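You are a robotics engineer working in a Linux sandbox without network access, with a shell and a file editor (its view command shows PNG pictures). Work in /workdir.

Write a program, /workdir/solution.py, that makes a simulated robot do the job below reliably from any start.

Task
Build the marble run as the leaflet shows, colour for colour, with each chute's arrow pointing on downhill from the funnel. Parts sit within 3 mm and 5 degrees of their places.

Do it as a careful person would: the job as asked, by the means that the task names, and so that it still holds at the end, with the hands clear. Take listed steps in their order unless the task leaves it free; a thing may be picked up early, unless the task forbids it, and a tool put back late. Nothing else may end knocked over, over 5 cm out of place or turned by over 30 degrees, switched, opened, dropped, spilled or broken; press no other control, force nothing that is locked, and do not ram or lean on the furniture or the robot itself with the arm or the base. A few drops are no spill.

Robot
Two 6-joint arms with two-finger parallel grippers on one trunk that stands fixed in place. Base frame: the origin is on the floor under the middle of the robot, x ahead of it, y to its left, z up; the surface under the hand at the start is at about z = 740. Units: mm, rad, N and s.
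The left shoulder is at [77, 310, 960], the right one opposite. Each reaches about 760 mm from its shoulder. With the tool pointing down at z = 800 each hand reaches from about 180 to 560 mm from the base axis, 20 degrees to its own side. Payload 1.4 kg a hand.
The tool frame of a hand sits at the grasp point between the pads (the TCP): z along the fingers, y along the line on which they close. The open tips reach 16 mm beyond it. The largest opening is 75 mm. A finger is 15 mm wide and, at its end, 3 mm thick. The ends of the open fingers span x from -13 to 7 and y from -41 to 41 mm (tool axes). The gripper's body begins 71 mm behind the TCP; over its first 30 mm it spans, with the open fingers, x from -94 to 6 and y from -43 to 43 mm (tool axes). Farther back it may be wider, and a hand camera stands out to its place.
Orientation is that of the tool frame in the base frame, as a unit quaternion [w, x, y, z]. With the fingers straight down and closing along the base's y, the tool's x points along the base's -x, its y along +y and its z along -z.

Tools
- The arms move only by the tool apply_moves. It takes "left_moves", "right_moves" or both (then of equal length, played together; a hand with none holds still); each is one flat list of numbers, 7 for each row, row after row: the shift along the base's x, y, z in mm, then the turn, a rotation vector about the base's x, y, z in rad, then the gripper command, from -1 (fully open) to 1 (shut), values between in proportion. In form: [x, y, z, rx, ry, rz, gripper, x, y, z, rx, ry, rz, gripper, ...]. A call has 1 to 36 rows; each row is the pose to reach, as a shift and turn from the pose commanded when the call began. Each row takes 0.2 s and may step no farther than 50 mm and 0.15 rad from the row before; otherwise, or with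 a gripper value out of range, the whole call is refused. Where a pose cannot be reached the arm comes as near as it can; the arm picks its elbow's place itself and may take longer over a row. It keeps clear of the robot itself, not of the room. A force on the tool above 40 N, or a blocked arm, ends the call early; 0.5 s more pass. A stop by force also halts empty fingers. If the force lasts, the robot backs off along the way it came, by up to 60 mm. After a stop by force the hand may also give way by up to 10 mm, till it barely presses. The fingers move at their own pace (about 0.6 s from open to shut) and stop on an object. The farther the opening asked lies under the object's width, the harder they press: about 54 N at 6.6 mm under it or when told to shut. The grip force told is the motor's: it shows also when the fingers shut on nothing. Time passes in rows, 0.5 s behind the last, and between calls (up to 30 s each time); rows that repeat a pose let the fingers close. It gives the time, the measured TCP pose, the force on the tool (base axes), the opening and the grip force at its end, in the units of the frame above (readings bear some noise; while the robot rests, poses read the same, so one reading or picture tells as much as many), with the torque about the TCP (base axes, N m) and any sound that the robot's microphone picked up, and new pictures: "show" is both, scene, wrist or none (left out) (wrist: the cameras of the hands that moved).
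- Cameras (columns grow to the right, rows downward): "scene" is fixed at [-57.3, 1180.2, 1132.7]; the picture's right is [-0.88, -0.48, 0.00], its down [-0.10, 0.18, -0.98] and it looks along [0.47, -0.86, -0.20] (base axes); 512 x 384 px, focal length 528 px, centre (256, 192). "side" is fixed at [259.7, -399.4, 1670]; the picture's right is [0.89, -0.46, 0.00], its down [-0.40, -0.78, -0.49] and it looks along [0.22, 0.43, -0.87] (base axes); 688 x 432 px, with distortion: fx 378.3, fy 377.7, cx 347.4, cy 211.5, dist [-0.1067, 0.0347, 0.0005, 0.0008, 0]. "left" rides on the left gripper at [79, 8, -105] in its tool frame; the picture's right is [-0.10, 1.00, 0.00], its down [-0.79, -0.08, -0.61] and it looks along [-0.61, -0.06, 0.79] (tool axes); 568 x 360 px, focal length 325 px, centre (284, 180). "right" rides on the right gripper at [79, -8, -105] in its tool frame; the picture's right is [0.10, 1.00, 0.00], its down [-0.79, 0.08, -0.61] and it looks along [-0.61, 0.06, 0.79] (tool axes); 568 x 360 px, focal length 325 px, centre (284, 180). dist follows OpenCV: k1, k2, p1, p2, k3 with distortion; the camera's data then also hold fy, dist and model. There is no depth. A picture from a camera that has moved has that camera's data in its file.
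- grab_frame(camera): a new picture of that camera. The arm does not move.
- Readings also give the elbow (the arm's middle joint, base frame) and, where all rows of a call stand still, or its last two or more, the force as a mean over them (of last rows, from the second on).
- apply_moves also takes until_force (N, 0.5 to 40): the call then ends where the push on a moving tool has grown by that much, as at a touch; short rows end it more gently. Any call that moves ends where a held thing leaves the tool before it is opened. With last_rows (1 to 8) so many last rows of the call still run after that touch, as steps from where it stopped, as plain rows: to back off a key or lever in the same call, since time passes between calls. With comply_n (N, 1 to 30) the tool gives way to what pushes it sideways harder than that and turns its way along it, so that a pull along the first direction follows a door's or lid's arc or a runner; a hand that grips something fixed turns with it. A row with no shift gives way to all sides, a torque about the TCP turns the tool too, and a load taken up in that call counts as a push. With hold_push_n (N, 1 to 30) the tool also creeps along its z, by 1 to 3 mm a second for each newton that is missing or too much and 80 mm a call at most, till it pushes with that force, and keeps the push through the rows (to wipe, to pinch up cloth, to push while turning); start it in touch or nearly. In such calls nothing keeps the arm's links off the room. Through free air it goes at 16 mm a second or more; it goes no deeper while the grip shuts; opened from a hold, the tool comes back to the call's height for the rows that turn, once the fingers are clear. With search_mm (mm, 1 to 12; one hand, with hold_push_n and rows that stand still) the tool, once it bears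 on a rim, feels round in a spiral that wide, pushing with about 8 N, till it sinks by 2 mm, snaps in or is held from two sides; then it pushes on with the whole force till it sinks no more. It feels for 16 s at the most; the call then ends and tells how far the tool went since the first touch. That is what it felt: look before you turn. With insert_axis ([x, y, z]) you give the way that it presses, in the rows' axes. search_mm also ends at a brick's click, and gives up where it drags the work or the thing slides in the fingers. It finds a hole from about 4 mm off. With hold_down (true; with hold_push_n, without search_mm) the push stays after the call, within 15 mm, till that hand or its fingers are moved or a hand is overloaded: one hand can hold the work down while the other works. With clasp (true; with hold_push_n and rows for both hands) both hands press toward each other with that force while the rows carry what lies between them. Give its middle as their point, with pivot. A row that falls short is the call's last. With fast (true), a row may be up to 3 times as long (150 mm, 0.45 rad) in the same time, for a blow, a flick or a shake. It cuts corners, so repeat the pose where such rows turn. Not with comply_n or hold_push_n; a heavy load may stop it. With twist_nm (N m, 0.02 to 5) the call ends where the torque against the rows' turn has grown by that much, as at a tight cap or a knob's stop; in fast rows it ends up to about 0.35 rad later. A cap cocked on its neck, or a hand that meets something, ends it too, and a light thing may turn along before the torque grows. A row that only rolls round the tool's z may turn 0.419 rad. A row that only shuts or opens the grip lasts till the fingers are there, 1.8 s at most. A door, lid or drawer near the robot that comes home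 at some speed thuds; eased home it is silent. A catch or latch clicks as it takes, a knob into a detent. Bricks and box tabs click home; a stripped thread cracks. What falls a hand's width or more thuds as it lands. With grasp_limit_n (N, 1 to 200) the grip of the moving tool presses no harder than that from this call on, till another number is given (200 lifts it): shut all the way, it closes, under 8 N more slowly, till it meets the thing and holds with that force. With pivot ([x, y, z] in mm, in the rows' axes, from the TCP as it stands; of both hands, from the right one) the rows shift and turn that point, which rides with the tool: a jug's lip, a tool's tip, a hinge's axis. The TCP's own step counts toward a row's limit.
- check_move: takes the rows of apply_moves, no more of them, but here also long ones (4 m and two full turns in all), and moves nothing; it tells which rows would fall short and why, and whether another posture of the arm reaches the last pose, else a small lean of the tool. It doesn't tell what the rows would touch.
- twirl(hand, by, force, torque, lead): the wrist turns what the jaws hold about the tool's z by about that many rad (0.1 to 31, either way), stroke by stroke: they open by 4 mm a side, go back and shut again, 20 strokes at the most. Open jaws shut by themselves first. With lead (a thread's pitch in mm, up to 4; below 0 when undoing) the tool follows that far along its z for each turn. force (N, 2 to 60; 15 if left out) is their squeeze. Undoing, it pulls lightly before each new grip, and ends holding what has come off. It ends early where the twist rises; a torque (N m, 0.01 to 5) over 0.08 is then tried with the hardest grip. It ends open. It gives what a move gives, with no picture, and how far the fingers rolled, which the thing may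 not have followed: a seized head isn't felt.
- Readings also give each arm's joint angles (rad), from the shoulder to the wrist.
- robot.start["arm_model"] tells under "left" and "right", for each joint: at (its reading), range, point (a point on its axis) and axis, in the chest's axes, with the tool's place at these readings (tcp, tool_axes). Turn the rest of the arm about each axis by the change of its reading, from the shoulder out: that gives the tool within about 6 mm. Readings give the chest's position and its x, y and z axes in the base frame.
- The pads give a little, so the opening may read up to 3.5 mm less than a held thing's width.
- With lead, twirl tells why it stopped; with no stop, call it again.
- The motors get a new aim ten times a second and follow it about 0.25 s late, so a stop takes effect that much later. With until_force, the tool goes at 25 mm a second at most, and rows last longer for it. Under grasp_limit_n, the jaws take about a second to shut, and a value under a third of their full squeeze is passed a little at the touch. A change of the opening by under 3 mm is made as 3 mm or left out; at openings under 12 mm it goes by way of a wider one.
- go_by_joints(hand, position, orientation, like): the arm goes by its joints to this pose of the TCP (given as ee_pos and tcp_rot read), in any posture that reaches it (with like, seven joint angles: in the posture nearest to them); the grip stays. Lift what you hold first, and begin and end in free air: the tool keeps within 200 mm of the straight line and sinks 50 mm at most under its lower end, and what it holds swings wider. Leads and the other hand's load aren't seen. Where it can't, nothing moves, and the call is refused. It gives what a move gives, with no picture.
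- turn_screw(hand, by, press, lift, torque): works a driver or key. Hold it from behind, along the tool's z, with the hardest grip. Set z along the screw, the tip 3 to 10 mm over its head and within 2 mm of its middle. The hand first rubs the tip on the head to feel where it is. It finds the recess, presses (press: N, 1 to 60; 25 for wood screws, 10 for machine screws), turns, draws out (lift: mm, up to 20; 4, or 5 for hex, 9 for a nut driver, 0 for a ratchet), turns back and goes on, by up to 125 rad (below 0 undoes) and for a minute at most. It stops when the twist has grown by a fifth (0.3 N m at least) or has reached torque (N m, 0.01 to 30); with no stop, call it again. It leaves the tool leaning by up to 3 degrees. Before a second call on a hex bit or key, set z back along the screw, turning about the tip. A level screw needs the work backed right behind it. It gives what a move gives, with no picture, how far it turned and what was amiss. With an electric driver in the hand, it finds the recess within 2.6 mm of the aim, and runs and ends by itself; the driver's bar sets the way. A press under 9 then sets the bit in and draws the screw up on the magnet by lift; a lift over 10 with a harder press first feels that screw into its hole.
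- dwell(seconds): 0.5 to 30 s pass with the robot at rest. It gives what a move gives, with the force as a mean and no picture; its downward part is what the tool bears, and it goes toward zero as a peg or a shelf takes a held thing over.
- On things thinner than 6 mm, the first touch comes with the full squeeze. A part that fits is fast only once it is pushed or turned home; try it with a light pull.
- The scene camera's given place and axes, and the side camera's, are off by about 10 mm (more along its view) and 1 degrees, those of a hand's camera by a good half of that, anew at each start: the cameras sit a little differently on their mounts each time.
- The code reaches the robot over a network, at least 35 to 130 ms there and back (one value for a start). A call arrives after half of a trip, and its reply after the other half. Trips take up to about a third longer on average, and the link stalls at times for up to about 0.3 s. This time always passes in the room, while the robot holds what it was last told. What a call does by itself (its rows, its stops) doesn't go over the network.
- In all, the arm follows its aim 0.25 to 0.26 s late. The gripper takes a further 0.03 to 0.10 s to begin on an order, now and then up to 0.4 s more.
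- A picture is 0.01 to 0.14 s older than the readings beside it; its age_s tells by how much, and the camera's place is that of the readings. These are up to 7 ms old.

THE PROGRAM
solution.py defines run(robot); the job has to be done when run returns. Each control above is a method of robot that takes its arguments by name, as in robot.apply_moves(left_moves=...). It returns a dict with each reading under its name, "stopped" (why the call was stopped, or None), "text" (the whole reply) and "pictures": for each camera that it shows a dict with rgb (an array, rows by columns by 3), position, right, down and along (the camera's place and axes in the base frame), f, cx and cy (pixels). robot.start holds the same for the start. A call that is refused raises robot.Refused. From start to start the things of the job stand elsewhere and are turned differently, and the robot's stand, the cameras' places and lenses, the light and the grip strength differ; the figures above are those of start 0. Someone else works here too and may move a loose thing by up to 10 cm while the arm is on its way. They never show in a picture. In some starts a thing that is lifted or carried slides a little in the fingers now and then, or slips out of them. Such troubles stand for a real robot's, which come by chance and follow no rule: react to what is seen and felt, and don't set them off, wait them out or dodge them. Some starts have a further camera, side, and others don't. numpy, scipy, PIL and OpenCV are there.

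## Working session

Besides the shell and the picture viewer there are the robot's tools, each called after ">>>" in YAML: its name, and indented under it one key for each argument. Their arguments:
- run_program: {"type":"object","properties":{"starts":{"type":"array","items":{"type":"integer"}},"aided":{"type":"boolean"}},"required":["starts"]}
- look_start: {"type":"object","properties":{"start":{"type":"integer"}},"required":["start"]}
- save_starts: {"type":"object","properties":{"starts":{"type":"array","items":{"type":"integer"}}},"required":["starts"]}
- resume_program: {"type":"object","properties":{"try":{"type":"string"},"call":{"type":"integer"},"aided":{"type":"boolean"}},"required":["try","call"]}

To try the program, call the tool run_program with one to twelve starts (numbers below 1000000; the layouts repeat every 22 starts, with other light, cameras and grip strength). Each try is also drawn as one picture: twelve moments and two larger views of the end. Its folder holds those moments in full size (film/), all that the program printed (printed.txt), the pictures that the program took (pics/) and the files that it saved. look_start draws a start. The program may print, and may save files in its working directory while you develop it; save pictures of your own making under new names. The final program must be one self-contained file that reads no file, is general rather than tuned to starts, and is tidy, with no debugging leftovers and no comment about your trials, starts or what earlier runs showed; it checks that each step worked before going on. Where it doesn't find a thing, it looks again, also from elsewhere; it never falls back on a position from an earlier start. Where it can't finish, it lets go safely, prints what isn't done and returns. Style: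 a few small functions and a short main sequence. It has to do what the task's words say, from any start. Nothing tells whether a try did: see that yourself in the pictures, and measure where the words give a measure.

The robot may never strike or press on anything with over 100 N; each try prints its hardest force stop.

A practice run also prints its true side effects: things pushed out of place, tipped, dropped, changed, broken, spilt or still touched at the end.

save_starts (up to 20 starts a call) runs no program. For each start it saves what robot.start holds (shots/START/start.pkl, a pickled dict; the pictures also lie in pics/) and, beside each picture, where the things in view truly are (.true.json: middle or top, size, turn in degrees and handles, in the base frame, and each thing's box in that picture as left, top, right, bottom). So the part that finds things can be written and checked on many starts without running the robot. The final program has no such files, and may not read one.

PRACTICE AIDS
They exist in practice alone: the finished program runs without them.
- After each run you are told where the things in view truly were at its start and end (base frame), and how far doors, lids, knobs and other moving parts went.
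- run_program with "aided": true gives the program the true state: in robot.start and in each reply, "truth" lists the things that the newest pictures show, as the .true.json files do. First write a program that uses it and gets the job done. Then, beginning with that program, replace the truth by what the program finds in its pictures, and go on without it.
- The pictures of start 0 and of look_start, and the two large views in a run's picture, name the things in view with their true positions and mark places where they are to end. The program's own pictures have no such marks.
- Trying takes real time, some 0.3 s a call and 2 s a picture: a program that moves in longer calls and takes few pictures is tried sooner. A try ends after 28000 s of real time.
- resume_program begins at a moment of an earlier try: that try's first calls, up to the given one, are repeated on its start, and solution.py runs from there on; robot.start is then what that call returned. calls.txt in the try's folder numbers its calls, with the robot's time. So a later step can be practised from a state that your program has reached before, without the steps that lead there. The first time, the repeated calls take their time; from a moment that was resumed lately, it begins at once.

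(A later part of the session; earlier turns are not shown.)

```bash
cd /workdir; grep -v "^    move" runs/036_start2003/ev.txt | sed -n 130,420p | cut -c1-260
```

```text
  look 85 (call 224) l 0.1s corr [ 0.7  1.8 -1.6] 0.2deg
  look 86 (call 226) l 1.0s corr [2.9 0.5 0.8] 0.0deg ?yellow column a1479 v1.00 f0.02 s0.05
  look 87 (call 228) l 0.9s corr [-2.8 -1.9 -1.6] 0.5deg ?yellow column a2866 v0.88 f0.03 s0.00 ?green column a2665 v1.00 f0.58 s0.19
  look 88 (call 230) l 0.3s corr [2.2 1.  0.7] 0.4deg ?yellow column a1357 v0.69 f0.00 s0.00 ?green column a476 v0.12 f0.44 s0.40
  look 89 (call 233) r 0.2s corr [-0.6 -2.   0.4] 0.4deg
  look 90 (call 235) r 0.4s corr [ 1.8 -1.2 -1.8] 0.3deg ?yellow column a1348 v1.00 f0.14 s0.00 ?green column a998 v0.94 f0.42 s0.41
  look 91 (call 237) r 0.7s corr [-3.9  2.6 -1.5] 0.7deg ?yellow column a2608 v1.00 f0.01 s0.00
  look 92 (call 239) r 0.7s corr [ 1.5 -2.  -0.4] 0.5deg ?yellow column a1516 v1.00 f0.14 s0.00 ?green column a948 v1.00 f0.62 s0.44
PLAN t479 call 239 green column(553,110,760) left cost -23 pitch 31 z 51 to [503.9 120.9 760.3] None margins 1.09 1.19
  look 93 (call 243) l 1.1s corr [ 5.1 11.6 -0.9] 1.1deg -red column(741,-126,739) ~orange chute(615,296,739)>orange chute(615,301,739) ?white base a21787 v0.34 f0.27 s0.06 ?blue column a3793 v0.86 f0.35 s0.47 ?green column a7474 v0.50 f0.52 s0.04 ?pink turret
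  look 94 (call 245) l 1.0s corr [2.4 6.3 1. ] 0.2deg ~orange chute(615,301,739)>orange chute(594,299,739) ~yellow funnel(736,246,739)>yellow funnel(743,254,739) ?white base a23017 v0.35 f0.25 s0.06 ?blue column a3794 v0.86 f0.28 s0.44 ?yellow column a664 v0.0
  look 95 (call 247) l 1.0s corr [ 1.6  3.6 -0.2] 0.1deg ?white base a23037 v0.35 f0.25 s0.04 ?blue column a3808 v0.85 f0.24 s0.44 ?yellow column a934 v0.04 f0.03 s0.00 ?green column a7916 v0.50 f0.40 s0.01
  look 96 (call 249) l 1.2s corr [2.  4.7 1.3] 0.3deg -yellow column(503,7,760) ~yellow funnel(745,256,739)>yellow funnel(749,264,739) ?white base a25134 v0.36 f0.27 s0.05 ?blue column a3720 v0.84 f0.13 s0.40 ?blue column a4880 v0.88 f0.48 s0.35 ?green column 
TROUBLE the hand does not get to the green column
  look 97 (call 253) l 1.3s corr [ 1.2  0.9 -0.9] 1.0deg +red column(747,-103,739) ~purple chute(536,-226,739)>purple chute(541,-199,739) ~pink turret(736,-203,739)>pink turret(741,-182,739) ?white base a19479 v0.75 f0.51 s0.19 ?green column a2002 v1.00 f0.39 
  look 98 (call 255) l 0.9s corr [ 4.7  1.1 -0.2] 0.7deg ?white base a16420 v0.79 f0.52 s0.17 ?green column a2214 v1.00 f0.44 s0.05 ?red column a979 v0.83 f0.27 s0.48
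  look 99 (call 257) l 1.0s corr [-1.4 -0.6  2.8] 0.4deg ~pink turret(459,-244,739)>pink turret(464,-214,739) ~orange chute(595,300,739)>orange chute(603,305,739) ?white base a16357 v0.68 f0.56 s0.21 ?green column a1899 v1.00 f0.47 s0.05
  look 100 (call 259) l 1.2s corr [10.  12.3  2.8] 1.9deg +teal chute(557,-1,797 tilt172) -orange chute(603,305,739) -pink turret(545,276,740) ?green column a1308 v1.00 f0.74 s0.12
  look 101 (call 262) r 1.5s corr [2.4 6.2 4.5] 1.0deg +orange chute(621,314,740) +pink turret(551,293,740) -teal chute(557,-1,797 tilt172) ~purple chute(541,-197,740)>purple chute(543,-218,740) ~pink turret(741,-182,739)>pink turret(742,-187,739) ~red column(
  look 102 (call 264) r 1.0s corr [-0.7  6.7  1.5] 1.0deg ~purple chute(543,-218,740)>purple chute(543,-208,740) ~yellow funnel(748,263,739)>yellow funnel(763,282,739) ?white base a12259 v0.79 f0.62 s0.33 ?blue column a879 v0.83 f0.83 s0.05 ?blue column a1706 
  look 103 (call 266) r 1.2s corr [ 2.   6.1 -6.2] 1.2deg ~white base(575,27,740)>white base(567,15,740) ~blue column(605,-43,760)>blue column(603,-54,760) ~blue column(605,-44,808)>blue column(603,-54,808) ~green column(544,98,760)>green column(531,84,760) ~r
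  look 104 (call 268) r 1.0s corr [0.7 7.3 5.7] 0.9deg ~pink turret(463,-217,739)>pink turret(466,-225,739) ~yellow funnel(760,278,739)>yellow funnel(745,259,739) ?green column a1205 v0.99 f0.54 s0.21
  look 105 (call 271) l 0.1s corr [-7.9 -5.8 -3.3] 0.7deg
  look 106 (call 273) l 0.4s corr [-1.1 -5.4  1.1] 1.8deg +teal chute(552,-14,739)
  look 107 (call 275) l 1.1s corr [-4.  -4.2 -2.9] 0.5deg -teal chute(552,-14,739) ?green column a2913 v1.00 f0.79 s0.33
  look 108 (call 277) l 0.9s corr [ 1.6 -0.3  0.6] 0.3deg ?white base a10625 v0.44 f0.44 s0.57
INJECTED STOP left
   ! call 278 stopped in row 1 (left hand): the force on the tool changed by as much as was asked; the commanded pose now lies on the row's line, as far along as the tool got ["stopped in row 1 (left hand): the force on the tool changed by as much as was asked
TROUBLE stopped in row 1 (left hand): the force on the tool changed by as much as was asked; the commanded pose now lies on the row's line, as far along as the tool got
  look 109 (call 285) l 1.0s corr [-1.5 -1.4 -0.3] 0.3deg ?green column a1887 v1.00 f0.67 s0.15
  look 110 (call 287) l 0.7s corr [1.4 1.5 2.7] 0.5deg +teal chute(553,-18,798 tilt179) ?green column a1312 v0.99 f0.80 s0.26
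  look 111 (call 291) r 1.1s corr [-0.  -0.9 -3.8] 0.2deg -teal chute(553,-18,798 tilt179)
  look 112 (call 293) r 1.0s corr [0.6 0.3 4.2] 0.3deg ?green column a1191 v1.00 f0.54 s0.19
errors [27.9 21.  -3.8 -0.5 -1.5  1.1  2.5 -1.1  0.6] [33.9 15.5 -6.   0.  -0.6 -0.3  6.3 -1.3 -3.4] 13
  look 113 (call 295) r 1.0s corr [-0.  -2.6 -2.4] 0.3deg ?green column a1417 v1.00 f0.46 s0.13
  look 114 (call 297) r 0.9s corr [ 0.4  3.  -1.2] 0.1deg ?green column a969 v1.00 f0.63 s0.30
  look 115 (call 299) r 0.3s corr [-0.9  0.8 -0.2] 0.3deg
  look 116 (call 301) r 0.9s corr [1.1 0.1 2.8] 0.4deg ?green column a1213 v0.98 f0.53 s0.17
  look 117 (call 304) l 1.0s corr [ 0.7  1.  -3. ] 0.3deg ?green column a2185 v1.00 f0.75 s0.28
  look 118 (call 306) l 1.1s corr [ 0.5 -1.1  0.7] 0.4deg ?green column a2098 v1.00 f0.68 s0.16 ?red column a976 v0.79 f0.22 s0.43
  look 119 (call 308) l 1.0s corr [-1.9 -1.9 -0.9] 0.2deg ?green column a1858 v1.00 f0.67 s0.18
  look 120 (call 310) l 0.4s corr [1.5 2.8 3.2] 0.4deg +teal chute(559,-23,739) ?green column a1320 v1.00 f0.81 s0.28
  look 121 (call 313) r 0.2s corr [-0.3 -1.9  0.3] 0.3deg
  look 122 (call 315) r 0.4s corr [ 1.9 -0.5 -2.4] 0.2deg ?white base a6262 v0.42 f0.64 s0.60 ?green column a1134 v1.00 f0.52 s0.17 ?teal chute a342 v0.09 f0.12 s0.00
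  look 123 (call 317) r 1.3s corr [-2.2  1.4 -1.3] 0.7deg -teal chute(559,-23,739)
  look 124 (call 319) r 0.9s corr [ 1.3 -1.2 -0.2] 0.5deg ?green column a1197 v1.00 f0.55 s0.18
  look 125 (call 322) l 0.1s corr [-0.2  1.9 -2. ] 0.1deg
  look 126 (call 324) l 0.5s corr [ 3.  -0.2  0.3] 0.3deg +teal chute(552,-15,740)
  look 127 (call 326) l 1.0s corr [-3.  -3.3 -1.4] 0.7deg -teal chute(552,-15,740) ?green column a2993 v1.00 f0.79 s0.33
  look 128 (call 328) l 0.9s corr [1.6 0.9 0.1] 0.4deg ?green column a422 v0.08 f0.12 s0.15
PLAN t697 call 328 green column(534,88,760) left cost -23 pitch 31 z 51 to [484.1  88.4 760.5] None margins 1.15 1.18
  look 129 (call 331) l 1.3s corr [-1.6 -1.9 -1.4] 0.5deg -red column(749,-108,738) ~green column(534,88,760)>green column(531,92,758 tilt17) ?white base a34324 v0.47 f0.69 s0.59 ?purple chute a4768 v0.78 f0.37 s0.37
TROUBLE the green column is not where it was
  look 130 (call 337) l 1.1s corr [0.6 1.2 0.4] 0.5deg +green column(570,103,757 tilt89) +yellow column(556,0,757 tilt90) -green column(531,92,758 tilt17)
  look 131 (call 339) l 1.4s corr [ 1.5 -0.2  1.9] 0.4deg +red column(749,-108,739) +teal chute(559,9,767 tilt88)
  look 132 (call 343) r 0.7s corr [-0.1 -0.1 -0. ] 0.3deg ~teal chute(559,9,767 tilt88)>teal chute(556,13,772 tilt89)
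  look 133 (call 345) r 0.9s corr [0.6 1.  2.4] 0.3deg ~green column(570,102,757 tilt89)>green column(571,107,757 tilt90) ~yellow column(557,-2,757 tilt89)>yellow column(557,3,757 tilt89)
errors [26.3 20.1 -5.2 -0.3 -1.   0.4  2.7 -1.2  0.6] [34.6 14.6 -7.1 -0.1 -0.3 -0.7  6.6 -1.2 -3.1] 15
PLAN t738 call 345 teal chute(556,13,772 tilt89) right cost 21 pitch 99 z 53 to [ 504.5 -304.9  757.6] None margins 0.33 0.85
  look 134 (call 348) r 0.9s corr [-1.3 -2.2 -3.8] 0.7deg
  look 135 (call 350) r 0.6s corr [ 0.7 -3.  -0. ] 0.3deg
   homed 1.6 [-0.2  1.4 -0.8]
   arrow 0
  look 136 (call 353) r 0.6s corr [-0.3  0.5 -2.2] 0.2deg ~yellow column(554,1,757 tilt89)>yellow column(545,4,757 tilt90) held s0.97 chg 0.7mm 0.6deg
   picked gap 34.8
  look 137 (call 356) r 0.1s corr [-0.7  3.   2.9] 0.3deg held s1.00 chg 0.1mm 0.3deg
  look 138 (call 358) r 0.1s corr [-0.7  0.7  1.3] 0.1deg held s1.00 chg 0.1mm 0.1deg
  look 139 (call 360) r 0.1s corr [-0.1 -0.2 -1. ] 0.1deg held s0.89 chg 0.3mm 0.5deg
  look 140 (call 362) r 0.4s corr [-0.1 -0.3  0.5] 0.1deg
   CARRIED teal chute(503,-305,756 tilt89) staged 
PLAN t793 call 363 yellow column(545,4,757 tilt90) left cost 27 pitch 40 z 35 to [490. 330. 740.] None margins 0.68 0.36
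  look 141 (call 367) l 0.9s corr [ 0.3  1.3 -5. ] 1.2deg ?red column a7941 v0.29 f0.72 s0.37 ?green column a8644 v0.25 f1.00 s0.00 ?yellow column a6946 v0.75 f0.54 s0.36
  look 142 (call 369) l 1.0s corr [ 0.2 -0.3  0.5] 0.1deg ~yellow column(544,3,757 tilt89)>yellow column(537,7,749 tilt77) ?red column a7470 v0.29 f0.71 s0.38 ?green column a9432 v0.25 f1.00 s0.00
TROUBLE the yellow column is not where it was
PLAN t815 call 371 yellow column(537,7,749 tilt77) left cost 20 pitch 49 z 50 to [460. 300. 740.] None margins 0.46 0.39
  look 143 (call 374) l 0.7s corr [ 0.4  1.7 -0.2] 0.2deg ~yellow column(537,7,749 tilt77)>yellow column(547,59,757 tilt90)
TROUBLE the yellow column is not where it was
  look 144 (call 381) l 1.0s corr [-2.1 -1.1 -0.7] 0.8deg ~yellow column(547,59,757 tilt90)>yellow column(551,0,757 tilt89)
  look 145 (call 383) l 0.7s corr [-0.4 -1.4  1.3] 0.5deg ~green column(569,103,758 tilt89)>green column(589,90,797 tilt179)
  look 146 (call 387) r 0.5s corr [ 1.  -0.5 -0.8] 0.8deg
  look 147 (call 389) r 1.1s corr [0.5 2.8 1.1] 0.3deg +green column(570,107,757 tilt89) -green column(589,90,797 tilt179)
errors [25.1 20.1 -5.9 -0.3 -0.6 -0.1  2.7 -1.2  0.6] [33.  16.5 -3.  -0.2 -0.   0.1  5.6 -1.3 -3.1] 15
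PLAN t855 call 389 yellow column(550,3,757 tilt89) left cost 22 pitch 49 z 34 to [490. 270. 740.] None margins 0.62 0.44
  look 148 (call 393) l 1.0s corr [ 0.2  4.3 -3.5] 1.2deg ~yellow column(550,3,757 tilt89)>yellow column(548,2,762 tilt90) ~green column(570,107,757 tilt89)>green column(571,96,757 tilt89) ?red column a5967 v0.21 f0.88 s0.50
  look 149 (call 395) l 1.0s corr [ 0.  -1.1  0. ] 0.1deg ?red column a4024 v0.12 f0.67 s0.31 ?yellow column a7710 v0.75 f0.44 s0.49 ?green column a33013 v0.75 f1.00 s0.55
   homed 0.8 [-0.1  0.6 -0.5]
  look 150 (call 398) l 0.6s corr [-1.4 -1.3 -1.6] 0.3deg ?yellow column a11164 v0.92 f0.52 s0.54 held s0.54 chg 0.6mm 0.2deg
   picked gap 34.8
  look 151 (call 401) l 0.1s corr [ 2.5 -0.1  2. ] 0.6deg held s0.99 chg 0.3mm 0.3deg viserr [-1.5 -0.   2. ]
  look 152 (call 403) l 0.1s corr [-0.5  0.4 -0.3] 0.7deg held s0.97 chg 0.1mm 0.1deg viserr [-0.7 -0.6  1.7]
  look 153 (call 405) l 0.1s corr [-0.   1.2  0.2] 0.2deg held s0.98 chg 0.0mm 0.1deg viserr [-0.7 -0.9  1.8]
  look 154 (call 407) l 0.2s corr [ 0.2  0.  -0.8] 0.1deg
   CARRIED yellow column(490,271,740) staged 
PLAN t898 call 408 yellow column(490,271,740) left cost 9 pitch 31 z 39 to [500.6 -15.9 760. ] (('yellow',), 0) margins 0.88 1.01
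  look 155 (call 411) l 0.5s corr [-2.1  1.2 -1.2] 0.8deg
  look 156 (call 413) l 0.5s corr [-0.1 -0.1 -0. ] 0.2deg
   homed 1.3 [-0.5  1.2 -0.2]
  look 157 (call 416) l 0.3s corr [-0.5 -0.8 -0.9] 0.2deg held s1.00 chg 0.6mm 0.1deg viserr [-0.2 -2.6  0.1]
   picked gap 35.0
  look 158 (call 418) l 0.7s corr [ 1.6  1.8 -0.6] 0.3deg ~teal chute(503,-305,756 tilt89)>teal chute(498,-308,757 tilt90) held s0.96 chg 0.3mm 0.6deg viserr [-1.  -2.3  0.4]
  look 159 (call 420) l 0.7s corr [-0.2  0.   0.2] 0.1deg ~teal chute(498,-308,757 tilt90)>teal chute(502,-301,757 tilt89) held s0.99 chg 0.6mm 0.2deg viserr [-0.7 -2.   0.1]
  look 160 (call 422) l 0.6s corr [-0.3 -0.5 -0.5] 0.0deg held s0.97 chg 0.3mm 0.2deg viserr [-0.8 -2.4  0. ]
   homed 0.4 [ 0.   0.4  0.1 -0.2  0.1  0. ]
  look 161 (call 425) l 0.6s corr [-0.6 -0.4  0.8] 0.1deg held s0.95 chg 0.6mm 0.6deg viserr [-0.5 -2.1  0.3]
  look 162 (call 427) l 0.7s corr [ 0.9 -0.1 -0.2] 0.1deg ~yellow column(500,-16,759)>yellow column(500,-17,759)
   CARRIED yellow column(500,-17,759) seated [ 0.3 -0.5 -0.6]
PLAN t937 call 428 green column(569,102,759 tilt89) left cost 23 pitch 119 z 18 to [430.  269.  757.6] None margins 0.85 0.47
  look 163 (call 431) l 0.3s corr [-0.5 -1.9 -0.5] 0.3deg
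  look 164 (call 433) l 0.3s corr [ 0.8  0.7 -0.3] 0.1deg ?green column a9679 v1.00 f0.88 s0.58
   homed 0.8 [-0.5 -0.6 -0.4]
  look 165 (call 436) l 0.4s corr [-0.1  0.2 -1. ] 0.2deg held s0.84 chg 1.8mm 12.5deg
   picked gap 34.1
  look 166 (call 438) l 0.7s corr [0.8 0.6 1.5] 0.7deg -pink turret(468,-225,739) ?teal chute a574 v0.56 f0.16 s0.06 held s0.79 chg 0.3mm 0.3deg
  look 167 (call 440) l 0.7s corr [ 0.3 -0.2  0.1] 0.1deg ?white base a7830 v0.82 f0.78 s0.57 ?teal chute a665 v0.59 f0.13 s0.05 held s0.77 chg 0.7mm 0.4deg
  look 168 (call 442) l 0.6s corr [-0.5 -0.3  0.1] 0.1deg ?white base a6969 v0.69 f0.74 s0.45 ?teal chute a699 v0.67 f0.46 s0.44
   CARRIED green column(431,267,758 tilt89) staged 
  look 169 (call 446) l 0.2s corr [-1.4  1.8 -0.7] 0.6deg
  look 170 (call 448) l 0.4s corr [ 2.4 -1.   0.1] 0.4deg
  look 171 (call 450) l 0.6s corr [-2.6 -1.4 -0.8] 0.2deg +pink turret(468,-224,739) ~teal chute(504,-301,757 tilt89)>teal chute(504,-304,757 tilt89)
PLAN t990 call 450 green column(431,267,757 tilt89) left cost 11 pitch 50 z 43 to [610. 180. 740.] None margins 0.41 1.14
  look 172 (call 453) l 0.3s corr [-0.   1.6  0.5] 0.2deg
  look 173 (call 455) l 0.3s corr [ 0.2  2.4 -0.3] 0.3deg
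  look 174 (call 457) l 0.3s corr [-0.   0.  -0.4] 0.0deg
   homed 0.5 [ 0.   0.3 -0.4]
  look 175 (call 460) l 0.3s corr [-0.2  0.1 -0.4] 0.1deg held s0.91 chg 11.5mm 3.0deg
   picked gap 34.8
  look 176 (call 463) l 0.2s corr [ 0.4 -0.4  2.2] 0.5deg held s0.88 chg 1.0mm 0.2deg
  look 177 (call 465) l 0.2s corr [0.2 1.7 0.3] 0.2deg held s0.91 chg 0.4mm 0.1deg
  look 178 (call 467) l 0.2s corr [-0.1  0.3  0.3] 0.1deg held s0.90 chg 0.0mm 0.0deg
  look 179 (call 469) l 0.2s corr [-1.3 -0.4 -0.8] 0.2deg ~green column(613,180,740)>green column(619,179,739)
   CARRIED green column(619,179,739) staged 
PLAN t1028 call 470 green column(619,179,739) left cost 9 pitch 31 z 39 to [535.   87.7 759.8] (('green',), 0) margins 0.79 1.16
  look 180 (call 473) l 0.2s corr [-0.7  1.2 -0.3] 0.2deg
  look 181 (call 475) l 0.1s corr [-0.2 -1.   0.2] 0.0deg
   homed 1.7 [-0.1  0.5 -1.6]
  look 182 (call 478) l 0.2s corr [-0.5  0.1 -1.7] 0.2deg held s1.00 chg 0.4mm 0.1deg viserr [-0.1 -0.9  0.7]
   picked gap 35.0
  look 183 (call 480) l 0.2s corr [ 1.5 -0.7  1.9] 0.5deg held s1.00 chg 1.3mm 0.2deg viserr [ 0.4 -0.9 -0.2]
  look 184 (call 482) l 0.2s corr [-0.6 -1.6  0.1] 0.2deg held s1.00 chg 0.4mm 0.1deg viserr [-0.2 -0.3 -0.8]
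  look 185 (call 485) l 0.2s corr [ 0.   0.5 -0.6] 0.1deg held s1.00 chg 0.2mm 0.1deg viserr [ 0.2 -0.2 -0.8]
   homed 0.8 [ 0.7 -0.1 -0.3  0.   0.2  0. ]
  look 186 (call 488) l 0.2s corr [-0.3 -1.   0.5] 0.1deg held s0.97 chg 0.3mm 0.5deg viserr [ 0.4 -0.1 -0.2]
  look 187 (call 490) l 0.2s corr [ 1.1 -0.3  0. ] 0.1deg ~green column(534,88,759)>green column(534,88,759)
   CARRIED green column(534,88,759) seated [-0.  -0.8 -0.6]
PLAN t1060 call 491 teal chute(504,-304,757 tilt89) right cost 14 pitch 59 z 47 to [460. 270. 740.] None margins 0.33 0.60
  look 188 (call 495) r 0.3s corr [1.  0.3 3.7] 0.5deg
  look 189 (call 497) r 0.4s corr [ 0.   1.6 -0. ] 0.4deg
   homed 1.0 [ 0.1 -0.2 -1. ]
   arrow 0
  look 190 (call 500) r 0.1s corr [0. 0. 0.] 0.0deg held s0.98 chg 0.3mm 0.8deg
   picked gap 35.0
  look 191 (call 503) r 0.5s corr [ 6.9 -2.6 -3.5] 0.8deg ?orange chute a1456 v0.10 f0.55 s0.54 ?pink turret a3282 v0.33 f0.97 s0.21 held s0.98 chg 13.9mm 11.2deg viserr [-4.6  2.8  7.4]
  look 192 (call 505) r 0.1s corr [-1.  -3.5 -8.3] 0.8deg held s0.94 chg 0.2mm 0.1deg viserr [-1.4  2.3  1.2]
  look 193 (call 507) r 0.2s corr [-1.1  0.5  1.5] 0.4deg held s0.94 chg 0.0mm 0.2deg viserr [-0.7  1.8  1.2]
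  look 194 (call 509) r 0.1s corr [-0.1 -0.1  0.2] 0.1deg held s0.93 chg 0.2mm 0.9deg viserr [0.  1.6 0.9]
  look 195 (call 511) r 0.1s corr [-0.  -0.8 -1.3] 0.6deg
   CARRIED teal chute(459,270,739) staged 
PLAN t1110 call 512 teal chute(459,270,739) left cost 9 pitch 27 z 43 to [518.7  36.4 807.8] (('yellow', 'green'), 1) margins 0.66 0.89
  look 196 (call 517) l 0.1s corr [0.8 0.6 2.7] 0.4deg
  look 197 (call 519) l 0.2s corr [ 0.6 -0.9 -0.2] 0.2deg
   homed 0.3 [-0.3  0.1 -0.1]
   arrow 191
  look 198 (call 522) l 0.1s corr [-0.3 -0.2 -0.8] 0.1deg held s1.00 chg 3.1mm 1.4deg viserr [-0.5  1.4  0.1]
   picked gap 34.3
  look 199 (call 524) l 0.2s corr [ 2.1  3.8 -1.5] 0.6deg held s0.97 chg 0.5mm 0.2deg viserr [ 0.  -0.2  0.2]
  look 200 (call 526) l 0.2s corr [-0.4  0.   0.3] 0.1deg held s0.99 chg 0.2mm 0.2deg viserr [-0.6 -0.4 -0.1]
  look 201 (call 528) l 0.2s corr [-0.2 -0.8 -0.1] 0.1deg held s0.92 chg 0.3mm 0.1deg viserr [-0.8 -0.6 -0.1]
  look 202 (call 532) l 0.2s corr [ 0.2  0.3 -0.3] 0.1deg held s0.93 chg 0.1mm 0.1deg viserr [-0.3 -0.5 -0.2]
   homed 0.6 [-0.2 -0.   0.3 -0.4  0.1 -0.1]
  look 203 (call 535) l 0.2s corr [-0.  -0.3  0.3] 0.1deg held s0.91 chg 0.4mm 0.2deg viserr [-1.1 -0.9 -0.6]
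  look 204 (call 537) l 0.3s corr [ 0.1 -0.1  0.1] 0.1deg ~teal chute(518,35,807)>teal chute(518,35,808)
   CARRIED teal chute(518,35,808) seated [0.3 0.4 0.1]
PLAN t1157 call 538 red column(751,-109,739) right cost 15 pitch 62 z 57 to [640.4  53.6 855.7] (('red',), 2) margins 0.41 0.68
  look 205 (call 542) r 0.1s corr [ 1.5 -0.7  6.4] 0.6deg
  look 206 (call 544) r 0.1s corr [-0.6  0.9 -0.2] 0.2deg
   homed 1.7 [-0.4  0.9 -1.4]
  look 207 (call 547) r 0.1s corr [-0.7  0.8 -1.8] 0.2deg held s0.98 chg 0.4mm 0.1deg viserr [ 1.4  0.6 -0.3]
   picked gap 34.8
  look 208 (call 549) r 0.1s corr [ 0.6  0.2 -0.4] 0.1deg held s1.00 chg 0.4mm 0.2deg viserr [-1.5  0.1  1.3]
  look 209 (call 551) r 0.1s corr [-0.5  1.6  1. ] 0.4deg held s1.00 chg 0.2mm 0.0deg viserr [-0.3  0.7 -0.3]
   homed 0.8 [-0.2 -0.7  0.1 -0.2 -0.2  0. ]
  look 210 (call 554) r 0.2s corr [-1.3  0.2  1.1] 0.1deg held s1.00 chg 0.4mm 0.2deg viserr [1.5 0.6 1.3]
  look 211 (call 556) r 0.2s corr [0.5 0.8 0.1] 0.1deg ~red column(640,54,855)>red column(640,54,856)
   CARRIED red column(640,54,856) seated [ 0.5 -0.1  0.9]
PLAN t1193 call 557 purple chute(546,-207,739) right cost 10 pitch 27 z 43 to [554.9 -32.8 855.8] (('blue', 'yellow'), 2) margins 0.97 0.76
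  look 212 (call 560) r 0.2s corr [ 1.1  1.4 -0.4] 0.7deg
  look 213 (call 562) r 0.2s corr [ 0.6 -1.2  0. ] 0.1deg
  look 214 (call 564) r 0.2s corr [ 0.1 -0.5 -0. ] 0.1deg
   homed 0.9 [-0.7 -0.4 -0.3]
   arrow 1524
  look 215 (call 567) r 0.2s corr [-0.4 -0.  -1.6] 0.1deg held s0.96 chg 2.5mm 0.4deg viserr [ 1.7 -1.1  0.1]
   picked gap 34.1
  look 216 (call 569) r 0.2s corr [ 0.5 -1.5 -0.8] 0.7deg held s0.97 chg 0.1mm 0.2deg viserr [0.6 0.5 0.2]
  look 217 (call 571) r 0.2s corr [-1.1  2.   0.5] 0.4deg held s1.00 chg 0.4mm 0.1deg viserr [ 1.3 -0.2  0.8]
  look 218 (call 573) r 0.2s corr [-0.2  0.6  0.6] 0.1deg held s0.97 chg 0.2mm 0.1deg viserr [ 0.6 -0.5  0. ]
  look 219 (call 576) r 0.2s corr [-0.2 -0.  -0.7] 0.1deg held s0.97 chg 0.2mm 0.1deg viserr [ 0.9 -0.3  0.3]
   homed 0.5 [ 0.2 -0.1  0.1  0.2  0.2 -0.2]
  look 220 (call 579) r 0.2s corr [0.2 0.  0.4] 0.1deg held s0.92 chg 1.4mm 0.8deg viserr [ 0.2 -0.4 -0.8]
  look 221 (call 581) r 0.4s corr [ 0.2 -0.4  0.1] 0.1deg ~purple chute(554,-32,855)>purple chute(554,-32,855)
   CARRIED purple chute(554,-32,855) seated [ 0.1 -0.2 -0.5]
PLAN t1232 call 582 orange chute(624,312,739) left cost 11 pitch 54 z 57 to [623.5   2.8 903.4] (('red', 'blue'), 3) margins 0.98 0.77
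  look 222 (call 586) l 0.1s corr [-0.7 -0.4  0.7] 0.3deg
  look 223 (call 588) l 0.1s corr [-0.1 -1.6 -0.7] 0.3deg
   homed 1.7 [1.3 0.7 0.9]
   arrow 777
  look 224 (call 591) l 0.1s corr [-0.6 -0.3 -1.4] 0.2deg held s0.85 chg 1.1mm 1.5deg viserr [ 0.6  2.6 -0.1]
   picked gap 34.1
  look 225 (call 593) l 0.1s corr [0. 0. 0.] 0.0deg held s0.94 chg 0.5mm 2.2deg viserr [ 4.1  0.  -0.7]
  look 226 (call 595) l 0.1s corr [ 0.4  0.4 -0. ] 0.0deg held s0.95 chg 0.1mm 0.1deg viserr [ 0.5  1.1 -0.7]
  look 227 (call 597) l 0.1s corr [0.2 1.6 0.1] 0.2deg held s0.93 chg 0.3mm 0.3deg viserr [-0.2  0.9 -0.2]
  look 228 (call 600) l 0.1s corr [0.7 1.1 0.2] 0.1deg held s0.94 chg 0.3mm 0.3deg viserr [-0.2  0.7  0.1]
  look 229 (call 602) l 0.1s corr [ 0.3  0.4 -0.1] 0.1deg held s0.93 chg 0.1mm 0.1deg viserr [ 0.   0.6 -0.2]
  look 230 (call 607) l 0.1s corr [ 0.1  0.2 -0.1] 0.1deg held s0.95 chg 0.1mm 0.1deg viserr [ 0.2  0.7 -0.4]
   homed 0.9 [-0.6 -0.2  0.2  0.3 -0.5 -0.2]
  look 231 (call 614) l 0.1s corr [ 1.8  0.7 -0.1] 0.2deg held s0.98 chg 0.3mm 0.3deg viserr [-0.9  2.8 -0.5]
  look 232 (call 616) l 0.2s corr [-1.9 -0.1  0.5] 0.4deg ~orange chute(622,2,903)>orange chute(622,2,903)
   CARRIED orange chute(622,2,903) seated [-0.1  1.4 -0.3]
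PLAN t1286 call 617 pink turret(748,-185,739) right cost 13 pitch 56 z 32 to [605.  -49.  951.5] (('blue',), 4) margins 0.46 0.96
  look 233 (call 621) r 0.1s corr [ 0.7 -1.8  1.4] 0.1deg
  look 234 (call 623) r 0.1s corr [ 0.2 -0.2  0.1] 0.1deg
  look 235 (call 626) r 0.1s corr [0.1 0.4 0.2] 0.1deg
   homed 0.5 [ 0.2 -0.4 -0.3]
  look 236 (call 629) r 0.1s corr [0. 0. 0.] 0.0deg held s0.94 chg 0.4mm 0.3deg viserr [3.2 0.9 2.4]
   picked gap 42.2
  look 237 (call 631) r 0.1s corr [-1.4  1.  -0.6] 0.5deg held s1.00 chg 0.4mm 0.2deg viserr [1.1 0.1 0.3]
  look 238 (call 633) r 0.3s corr [-0.3  1.1 -1.9] 0.1deg held s0.80 chg 0.9mm 0.2deg viserr [ 1.1  1.1 -0.3]
  look 239 (call 635) r 0.1s corr [0.1 0.1 0.6] 0.2deg held s0.95 chg 1.0mm 0.2deg viserr [0.5 1.2 0.4]
   homed 0.9 [-0.8 -0.1 -0.  -0.2 -0.1  0. ]
  look 240 (call 638) r 0.1s corr [ 0.5 -0.7 -0. ] 0.1deg held s1.00 chg 0.5mm 0.0deg viserr [-0.1  1.5 -0.5]
  look 241 (call 640) r 0.2s corr [-0.4  0.  -0.2] 0.1deg ~pink turret(603,-50,951)>pink turret(603,-50,951)
   CARRIED pink turret(603,-50,951) seated [ 0.3  0.4 -0.7]
PLAN t1333 call 641 pink turret(555,293,739) left cost 9 pitch 31 z 30 to [533.4  88.6 855.9] (('green',), 2) margins 1.19 0.94
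  look 242 (call 645) l 0.2s corr [ 0.  -1.1  1.4] 0.4deg
  look 243 (call 647) l 0.1s corr [ 0.  -0.9  0.3] 0.1deg
   homed 1.1 [ 0.8  0.3 -0.8]
  look 244 (call 650) l 0.1s corr [-0.4  0.3 -1.2] 0.1deg held s0.96 chg 0.7mm 0.2deg viserr [-0.8 -0.8  0.8]
   picked gap 42.7
  look 245 (call 652) l 0.2s corr [-0.5 -0.3  1.5] 0.2deg held s1.00 chg 0.2mm 0.2deg viserr [ 1.1 -0.4  1. ]
  look 246 (call 654) l 0.2s corr [-1.1 -1.6 -0. ] 0.2deg held s0.97 chg 0.1mm 0.1deg viserr [ 0.5 -1.1  0.7]
  look 247 (call 657) l 0.2s corr [-0.   0.2 -0.5] 0.1deg held s0.98 chg 0.1mm 0.0deg viserr [ 1.1 -1.3  0.6]
   homed 0.3 [ 0.2  0.2 -0.   0.   0.2  0. ]
  look 248 (call 660) l 0.2s corr [-0.  -0.5  0.5] 0.1deg held s0.97 chg 0.1mm 0.2deg viserr [ 0.5 -0.8  0.6]
  look 249 (call 662) l 0.2s corr [ 0.4  0.2 -0. ] 0.1deg ~pink turret(534,89,856)>pink turret(534,89,855)
   CARRIED pink turret(534,89,855) seated [ 0.3 -0.2 -0.3]
PLAN t1374 call 663 pink turret(469,-225,739) right cost 9 pitch 31 z 30 to [499.5 -14.9 903.8] (('yellow',), 3) margins 0.75 0.75
  look 250 (call 667) r 0.2s corr [ 0.9 -2.2  3.5] 0.5deg ?white base a11338 v0.44 f0.87 s0.58
  look 251 (call 669) r 0.2s corr [ 0.1 -0.1  0.3] 0.1deg ?white base a8264 v0.36 f0.80 s0.49
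   homed 1.1 [-0.5  0.9 -0.1]
  look 252 (call 672) r 0.2s corr [-0.6  0.6 -1.3] 0.3deg ?white base a10463 v0.48 f0.82 s0.50 held s1.00 chg 0.4mm 0.1deg viserr [ 2.1 -1.6  0.5]
   picked gap 42.5
  look 253 (call 674) r 0.2s corr [-1.3  0.1 -0.4] 0.4deg held s0.97 chg 0.2mm 0.1deg viserr [ 2.5 -0.3  0.7]
  look 254 (call 676) r 0.2s corr [-0.1  0.5 -0. ] 0.1deg held s0.97 chg 0.3mm 0.1deg viserr [1.4 0.4 0.3]
   homed 0.7 [ 0.7  0.2 -0.1 -0.  -0.1  0. ]
  look 255 (call 679) r 0.2s corr [ 0.2 -0.   0. ] 0.1deg held s0.94 chg 0.2mm 0.1deg viserr [2.3 0.2 0.2]
  look 256 (call 681) r 0.2s corr [ 0.3  0.2 -0.1] 0.1deg ~pink turret(499,-15,903)>pink turret(499,-15,903)
   CARRIED pink turret(499,-15,903) seated [ 0.3 -0.9 -0.2]
PLAN t1411 call 682 yellow funnel(743,262,738) left cost 11 pitch 58 z 62 to [639.2  54.9 951.6] (('red',), 4) margins 0.72 0.73
  look 257 (call 686) l 0.1s corr [ 0.1  5.1 -1.6] 0.2deg
  look 258 (call 688) l 0.1s corr [-0.2 -0.5 -0.4] 0.1deg
  look 259 (call 690) l 0.1s corr [-0.3 -0.7 -0.7] 0.2deg
   homed 0.0 [ 0. -0. -0.]
  look 260 (call 693) l 0.3s corr [0. 0. 0.] 0.0deg held s0.77 chg 2.6mm 3.8deg viserr [-0.7 -0.   1. ]
   picked gap 3.3
  look 261 (call 695) l 0.3s corr [ 2.1 -0.1 -1.2] 0.2deg held s0.76 chg 0.5mm 0.8deg viserr [ 1.1  0.6 -1. ]
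  look 262 (call 697) l 0.3s corr [-0.6 -0.3  0.3] 0.1deg held s0.81 chg 0.2mm 0.1deg viserr [ 0.8  0.3 -0.1]
  look 263 (call 699) l 0.3s corr [-0.1 -0.1  0.4] 0.1deg held s0.78 chg 0.2mm 0.2deg viserr [ 0.  -0.1 -0.4]
   homed 0.4 [ 0.4 -0.2  0.   0.1 -0.   0. ]
  look 264 (call 702) l 0.1s corr [-0.3 -0.4  1.4] 0.2deg held s0.75 chg 0.3mm 0.5deg viserr [0.7 0.5 0.3]
  look 265 (call 704) l 0.2s corr [0.3 0.1 0. ] 0.1deg ~yellow funnel(639,54,951)>yellow funnel(639,54,950)
   CARRIED yellow funnel(639,54,950) seated [ 0.3 -0.  -0.9]
  look 266 (call 708) l 0.2s corr [-0.7 -0.2  1.7] 0.3deg
  look 267 (call 712) r 0.2s corr [ 0.6 -0.8  1.2] 0.2deg
```

```bash
cd /workdir; cat src/e_main.py
```

```text
# ---------------------------------------------------------------- building

# Poses to look from: the arm's heading inward, its reach, the height and the pitch of the hand.
OVERVIEWS = [(0.6, 400, 1010, 0.09), (0, 290, 1030, 0.09)]
FURTHER_VIEWS = [(0.3, 420, 1010, 0.3), (0.85, 330, 1030, 0), (-0.3, 380, 1000, 0.1),
                 (0.3, 300, 1000, -0.25), (0.15, 450, 980, 0.2), (0.6, 420, 1050, 0.4)]
INSPECTION, PARKING = (0.45, 400, 990, 0.55), (-0.5, 280, 1000, 0.1)
# How far beyond its hole a part is aimed as it enters and as it is pushed home: a foot that bears
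# on something slides outward, most of all on a firm socket. Further tries aim farther and nearer,
# since the camera tells distance worst.
AIMS = {"socket": (-5.0, -1.0), "column": (-1.0, 0.0), "chute": (-0.3, -0.3),
        "turret": (-1.2, -1.6), "funnel": (-0.5, 0.6)}
TRIES = (0, 1.7, -1.7, 3.4, -3.4, 0)
ATTEMPTS, FAILURES_IN_A_ROW = 50, 7


def tips_height(pose):
    return moved(pose, both_fingers(FINGER[1:3], 50))[:, Z].min()


def top_of(part):
    return pillars(part.kind, part.pose)[:, Z].max()


def reachable(arm, tool, height):
    """The pose tool(height), or as much lower as the arm's reach asks."""
    heights = np.r_[np.arange(height, HOVER, -2), min(height, HOVER)]
    return tool(next((h for h in heights if arm.margins(tool(h))[0] > 0.06), heights[-1]))


class Builder:
    """Carries the parts to their places, looking before and after each step."""

    def __init__(self, robot):
        self.robot, self.arms = robot, [Arm(robot, side) for side in SIDES]
        self.world = World(self.arms)
        self.planner, self.base_pulled = Planner(self.world), False

    def look(self, arm):
        view = View(arm, arm.picture())
        if self.has_dropped(arm):
            raise Trouble(f"the {self.load(arm)} has left the fingers")
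        self.world.update(view)

    def load(self, arm):
        return next((thing for thing in self.world.things if thing.carrier is arm), None)

    def has_dropped(self, arm):
        part = self.load(arm)
        return part is not None and arm.gap < part.hold.width / 3

    def room(self, *without):
        return Room([thing for thing in self.world.things
                     if thing.carrier not in self.arms and thing not in without])

    def travel(self, arm, goal):
        """Takes the hand and its load to a pose through the air, the other arm out of the way."""
        for other in self.arms:
            if other is not arm and not other.parked:
                self.park(other)
        self.fly(arm, goal)

    def fly(self, arm, goal):
        points, load, room = hand_points(arm.side, arm.gap), self.load(arm), self.room()
        if load is not None:
            points = np.vstack([points, moved(load.local, part_points(load.kind))])
        path = way(arm, goal, points, room, load is not None)
        arm.run(path, np.clip(clearances(arm, path, points, room), 8, 32))

    def park(self, arm):
        self.fly(arm, stance(arm.side, *PARKING))
        arm.parked = True

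    def rise(self, arm, level):
        """Lifts the fingertips above a level, or as far as the arm reaches."""
        start, height = arm.pose, level + 6 - tips_height(arm.pose)
        if height > 0:
            arm.line(reachable(arm, lambda lift: raised(start, lift), height))

    def look_from(self, arm, view):
        self.travel(arm, stance(arm.side, *view))
        if arm.grip < 1:
            arm.open(0)
        self.look(arm)

    def survey(self):
        """Takes a look at the whole table; at first also at how each camera sits on its hand."""
        for arm in self.arms:
            arm.anchor()
        for arm in self.arms:
            arm.open(0)
            self.travel(arm, stance(arm.side, *OVERVIEWS[0]))
            rgb, start = arm.picture(), self.robot.start
            if not arm.calibrated:
                first = start[f"{arm.side}_finger_gap"], start["pictures"][arm.side]["rgb"]
                arm.mount, arm.calibrated = find_mount(arm.side, [first, (arm.gap, rgb)]), True
            self.world.update(View(arm, rgb))
            self.look_from(arm, OVERVIEWS[1])

    def search(self):
        """Looks from one place after another till the base and all the parts are found."""
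        arms = sorted(self.arms, key=lambda arm: arm.parked)
        for views, arm in product((FURTHER_VIEWS[:2] + OVERVIEWS, FURTHER_VIEWS[2:]), arms):
            for view in views:
                if self.world.complete() and all(arm.located for arm in arms):
                    return
                self.look_from(arm, view)
            self.world.lost.update(STOCK)
        if self.world.base is None:
            raise Trouble("the base is not to be seen")

    def approach(self, leg, tool, height):
        """Comes to tool(height), looking first from where hand and load have room to be off."""
        arm, loaded = leg.arm, leg.part.carrier is leg.arm
        if not loaded:
            arm.open(leg.hold.opening)
        points = hand_points(arm.side, arm.gap)
        lookouts = height + np.arange(30 if loaded and leg.part.kind == "chute" else 0, 61, 10)
        for _ in range(4):
            stop, room = height, self.room()
            if not near(arm.pose, tool(height), 75, 0.15) or norm((arm.pose - tool(0))[:2, 3]) > 15:
                roomy = (h for h in lookouts if room.clearance(moved(tool(h), points)) >= 12)
                stop = next(roomy, height)
            self.travel(arm, reachable(arm, tool, stop))
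            self.look(arm)
            if np.isinf(tool_costs(arm, tool(0)[None], leg.hold.opening, self.room(leg.part), 0)):
                raise Trouble(f"there is no room for the hand at the {leg.part}")
            if near(arm.pose, reachable(arm, tool, height), 14, 0.15):
                return
        raise Trouble(f"the hand does not get to the {leg.part}")

    def home_in(self, arm, misses, tolerance):
        """Looks and corrects till misses(), the errors and how the joints change them, is small."""
        for _ in range(4):
            self.look(arm)
            if norm(misses()[0]) < 1.3 * tolerance:
                return
            for nudges in range(4):
                if norm(misses()[0]) < tolerance or not arm.nudge(*misses()):
                    break
            if not nudges:
                return

    def seize(self, leg):
        """Closes the fingers on a part. Returns the point of it that lies between the pads."""
        arm, part, hold, world, perch = leg.arm, leg.part, leg.hold, self.world, leg.part.place
        pads = moved(leg.grasp, [TIP + 8 * INWARD])[0]
        grip = (*min(hold.lines, key=lambda line: norm(line - pads[:2])), pads[Z])

        def tool(height=0.0):
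            pose = turned_like(part.kind, part.pose, leg.start)
            known = part in world.things and part.place == perch
            if not (known and near(pose, leg.start, 14, 0.2)):
                raise Trouble(f"the {part} is not where it was")
            return raised(pose @ leg.grasp, height)

        depth, count = top_of(part) - tips_height(tool()), len(world.things)
        depth = min(depth, 16) if part.kind == "turret" and upright(part.pose) else depth
        self.approach(leg, tool, depth + 18)
        if part.seen < world.pictures:
            arm.line(tool(depth + 6))
            self.look(arm)
        if part.seen < world.pictures:
            world.forget(part)
        if len(world.things) < count:
            raise Trouble("a part is not where it was")
        arm.line(tool(depth + 6), tool(1))
        points, weights = moved(inverse(leg.grasp), [grip]), np.array([[1, 1, 0.6]])
        self.home_in(arm, lambda: arm.misses(tool(), points, weights), 1.4)
        if not near(arm.pose, tool(), 4.5, 0.12):
            raise Trouble(f"the hand does not get to the {part}")
        arm.open(0)
        if abs(arm.gap - hold.width) > 3.5:
            arm.open(hold.opening)
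            raise Trouble(f"the fingers did not close on the {part}")
        return grip

    def pick(self, leg):
        """Grips a part and lifts it clear."""
        self.world.take(leg.part, leg.arm, leg.hold, self.seize(leg))
        leg.arm.line(raised(leg.arm.pose, HOVER + 4))
        self.look(leg.arm)

    def tow(self, leg):
        """Pulls the base along by a column that stands in it, and watches it follow."""
        arm, base = leg.arm, self.world.base
        self.seize(leg)
        start, self.base_pulled = arm.pose, True
        for pull in np.linspace(0, leg.end - leg.start, 4)[1:, :3, 3]:
            before = arm.pose
            arm.line(shift(pull) @ start, pace=5)
            expected = towed(base.pose, leg.part.pose[:3, 3], (arm.pose - before)[:3, 3])
            self.world.put(base, expected, RESTING)
            self.look(arm)
        self.release(leg)

    def release(self, leg):
        """Opens the fingers, looks how the part stands and rises from it."""
        top = top_of(leg.part)
        leg.arm.open(leg.hold.opening)
        self.look(leg.arm)
        self.rise(leg.arm, top)

    def tool_for(self, leg, goal):
        """The hand's pose by the height of the held part above goal()."""
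        kind, model = leg.part.kind, inverse(leg.grasp)

        def tool(height):
            held = turned_like(kind, leg.part.local, model)
            return raised(turned_like(kind, goal(), leg.end), height) @ inverse(held)
        return tool

    def set_down(self, leg):
        """Stands the held part on the table."""
        tool, leg.part.rim = self.tool_for(leg, lambda: leg.end), TABLE
        self.approach(leg, tool, 22)
        for depth in (1, 4):
            leg.arm.line(tool(-depth), pace=5)
            self.look(leg.arm)
            if leg.arm.pose[Z, 3] < tool(2)[Z, 3]:
                return

    def plug_in(self, leg):
        """Lines the held part up over its place and lowers it in, aiming anew where it sticks."""
        arm, part = leg.arm, leg.part
        tool = self.tool_for(leg, lambda: self.world.goal(leg.place))
        self.approach(leg, tool, SPIGOT + 22)
        part.rim = leg.end[Z, 3] + SPIGOT
        outward = unit((leg.end[:3, 3] - shoulder(arm.side)) * (1, 1, 0))
        for farther in TRIES:
            entering, home = np.add(AIMS[part.kind if leg.place.storey else "socket"], farther)
            self.enter(arm, part, tool, shift(entering * outward))
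            arm.line(shift(home * outward + (tool(-1.5) - arm.pose)[:3, 3]) @ arm.pose, pace=4)
            self.look(arm)
            feet = moved(inverse(self.world.goal(leg.place)) @ part.pose, FEET[part.kind])
            if feet[:, Z].max() < 5:
                return
            arm.line(reachable(arm, lambda lift: raised(arm.pose, lift), 16))
        raise Trouble(f"the {part} does not go down")

    def enter(self, arm, part, tool, aimed):
        """Brings the feet onto the arc on which the shoulder alone takes them into their holes."""
        feet = FEET[part.kind]
        weights = np.repeat([(1, 1, 0.7), (0.2, 0.2, 0)], len(feet), 0) / np.sqrt(len(feet))

        def misses():
            points = moved(part.local, np.vstack([feet, feet + (0, 0, 50)]))
            error, rows = arm.misses(aimed @ tool(SPIGOT - 0.5), points, weights)
            arc = rows[:, SHOULDER] / norm(rows[:, SHOULDER])
            return error - arc * (arc @ error), rows - np.outer(arc, arc @ rows)

        slope = arm.jacobian(part.pose[:3, 3])[:3, SHOULDER]
        arm.line(shift(7 * slope / slope[Z]) @ aimed @ tool(SPIGOT))
        self.home_in(arm, misses, 0.75)
        arm.dip(part.pose[:3, 3], arm.pose[Z, 3] - tool(SPIGOT - 4)[Z, 3])

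    def deliver(self, leg):
        """Puts the held part down at the end of a leg."""
        if leg.place:
            self.plug_in(leg)
        else:
            self.set_down(leg)
        self.world.let_go(leg.part, leg.place)
        self.release(leg)

    def carry(self, leg):
        """Moves a part. The pose in which that fails is noted, for another one to be tried."""
        try:
            self.pick(leg)
            self.deliver(leg)
        except Trouble:
            leg.arm.setbacks.append(leg.arm.pose)
            raise

    def free_hands(self):
        """After trouble: puts down what a hand still holds, and lifts the hand clear. A stop of
        one arm has also changed the command of the one that is parked."""
        for arm in self.arms:
            part = self.load(arm)
            if arm.parked:
                arm.anchor()
            if self.has_dropped(arm):
                self.world.forget(part)
            elif part is not None:
                self.deliver(self.planner.way_out(part))
            elif not arm.parked:
                if arm.grip == 1 and arm.gap > 2:
                    arm.open(min(arm.gap + 20, 75))
                self.rise(arm, TABLE + 70)

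    def inspect(self):
        """Looks at the finished run with both cameras. Tells whether all is still in place."""
        for arm in sorted(self.arms, key=lambda arm: arm.parked):
            self.look_from(arm, INSPECTION)
        return not self.planner.open_places()

    def advance(self):
        """Takes the next step. A far base is pulled nearer before a chute covers its columns."""
        planner = self.planner
        due = planner.open_places() == LEAFLET[2] and not self.base_pulled
        if due and (leg := planner.towing()):
            self.tow(leg)
        elif leg := planner.next_leg():
            self.carry(leg)
        elif leg := planner.towing():
            self.tow(leg)
        else:
            raise Trouble("no part can be brought to its place")

    def build(self):
        failures = 0
        for _ in range(ATTEMPTS):
            try:
                if failures:
                    self.free_hands()
                if failures > 1 or not all(arm.calibrated for arm in self.arms):
                    self.survey()
                self.search()
                if not self.planner.open_places() and self.inspect():
                    return
                self.advance()
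                failures = 0
            except (Trouble, self.robot.Refused) as trouble:
                print("Trouble:", trouble)
                failures += 1
                if failures == FAILURES_IN_A_ROW:
                    return

    def withdraw(self):
        """Leaves the hands empty, open and clear of the table."""
        for _ in range(3):
            with suppress(Trouble, self.robot.Refused):
                if any(arm.grip == 1 and arm.gap > 2 or self.load(arm) for arm in self.arms):
                    self.free_hands()
                for arm in self.arms:
                    self.park(arm)
                break
        for arm in self.arms:
            with suppress(Trouble, self.robot.Refused):
                arm.open(75)


def run(robot):
    builder = Builder(robot)
    try:
        builder.build()
    finally:
        builder.withdraw()
    for place in PLACES:
        if not builder.world.seated(place):
            towers = " and ".join(place.towers)
            print(f"Not done: the {place.colour} {place.kind} on the {towers} tower")
```

```bash
cd /workdir; ls runs/036_start2003 | head -20; cat dev/mont.py; python dev/mont.py tmp/m.png 3 0.8 runs/036_start2003/v06[6-9].jpg runs/036_start2003/v07[0-7].jpg
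```

```text
calls.txt
ctl.pkl
ev.txt
events.pkl
film
film.png
log.pkl
pics
printed.txt
solution.py
v001.jpg
v002.jpg
v003.jpg
v004.jpg
v005.jpg
v006.jpg
v007.jpg
v008.jpg
v009.jpg
v010.jpg
import sys, cv2, numpy as np, os
def mont(ims,cols,out):
    h=max(i.shape[0] for i in ims); w=max(i.shape[1] for i in ims)
    ims=[cv2.copyMakeBorder(i,0,h-i.shape[0],0,w-i.shape[1],0) for i in ims]
    while len(ims)%cols: ims.append(np.zeros_like(ims[0]))
    cv2.imwrite(out,np.vstack([np.hstack(ims[i:i+cols]) for i in range(0,len(ims),cols)]))
if __name__=='__main__':
    out,cols,sc=sys.argv[1],int(sys.argv[2]),float(sys.argv[3])
    ims=[]
    for f in sys.argv[4:]:
        a=cv2.imread(f)
        if 'left' in f or 'right' in f: a=a[::-1,::-1]
        a=cv2.resize(a,None,fx=sc,fy=sc,interpolation=cv2.INTER_CUBIC)
        cv2.putText(a,os.path.basename(f)[:-4],(3,14),0,0.5,(255,255,255),1)
        ims.append(a)
    mont(ims,cols,out)
```

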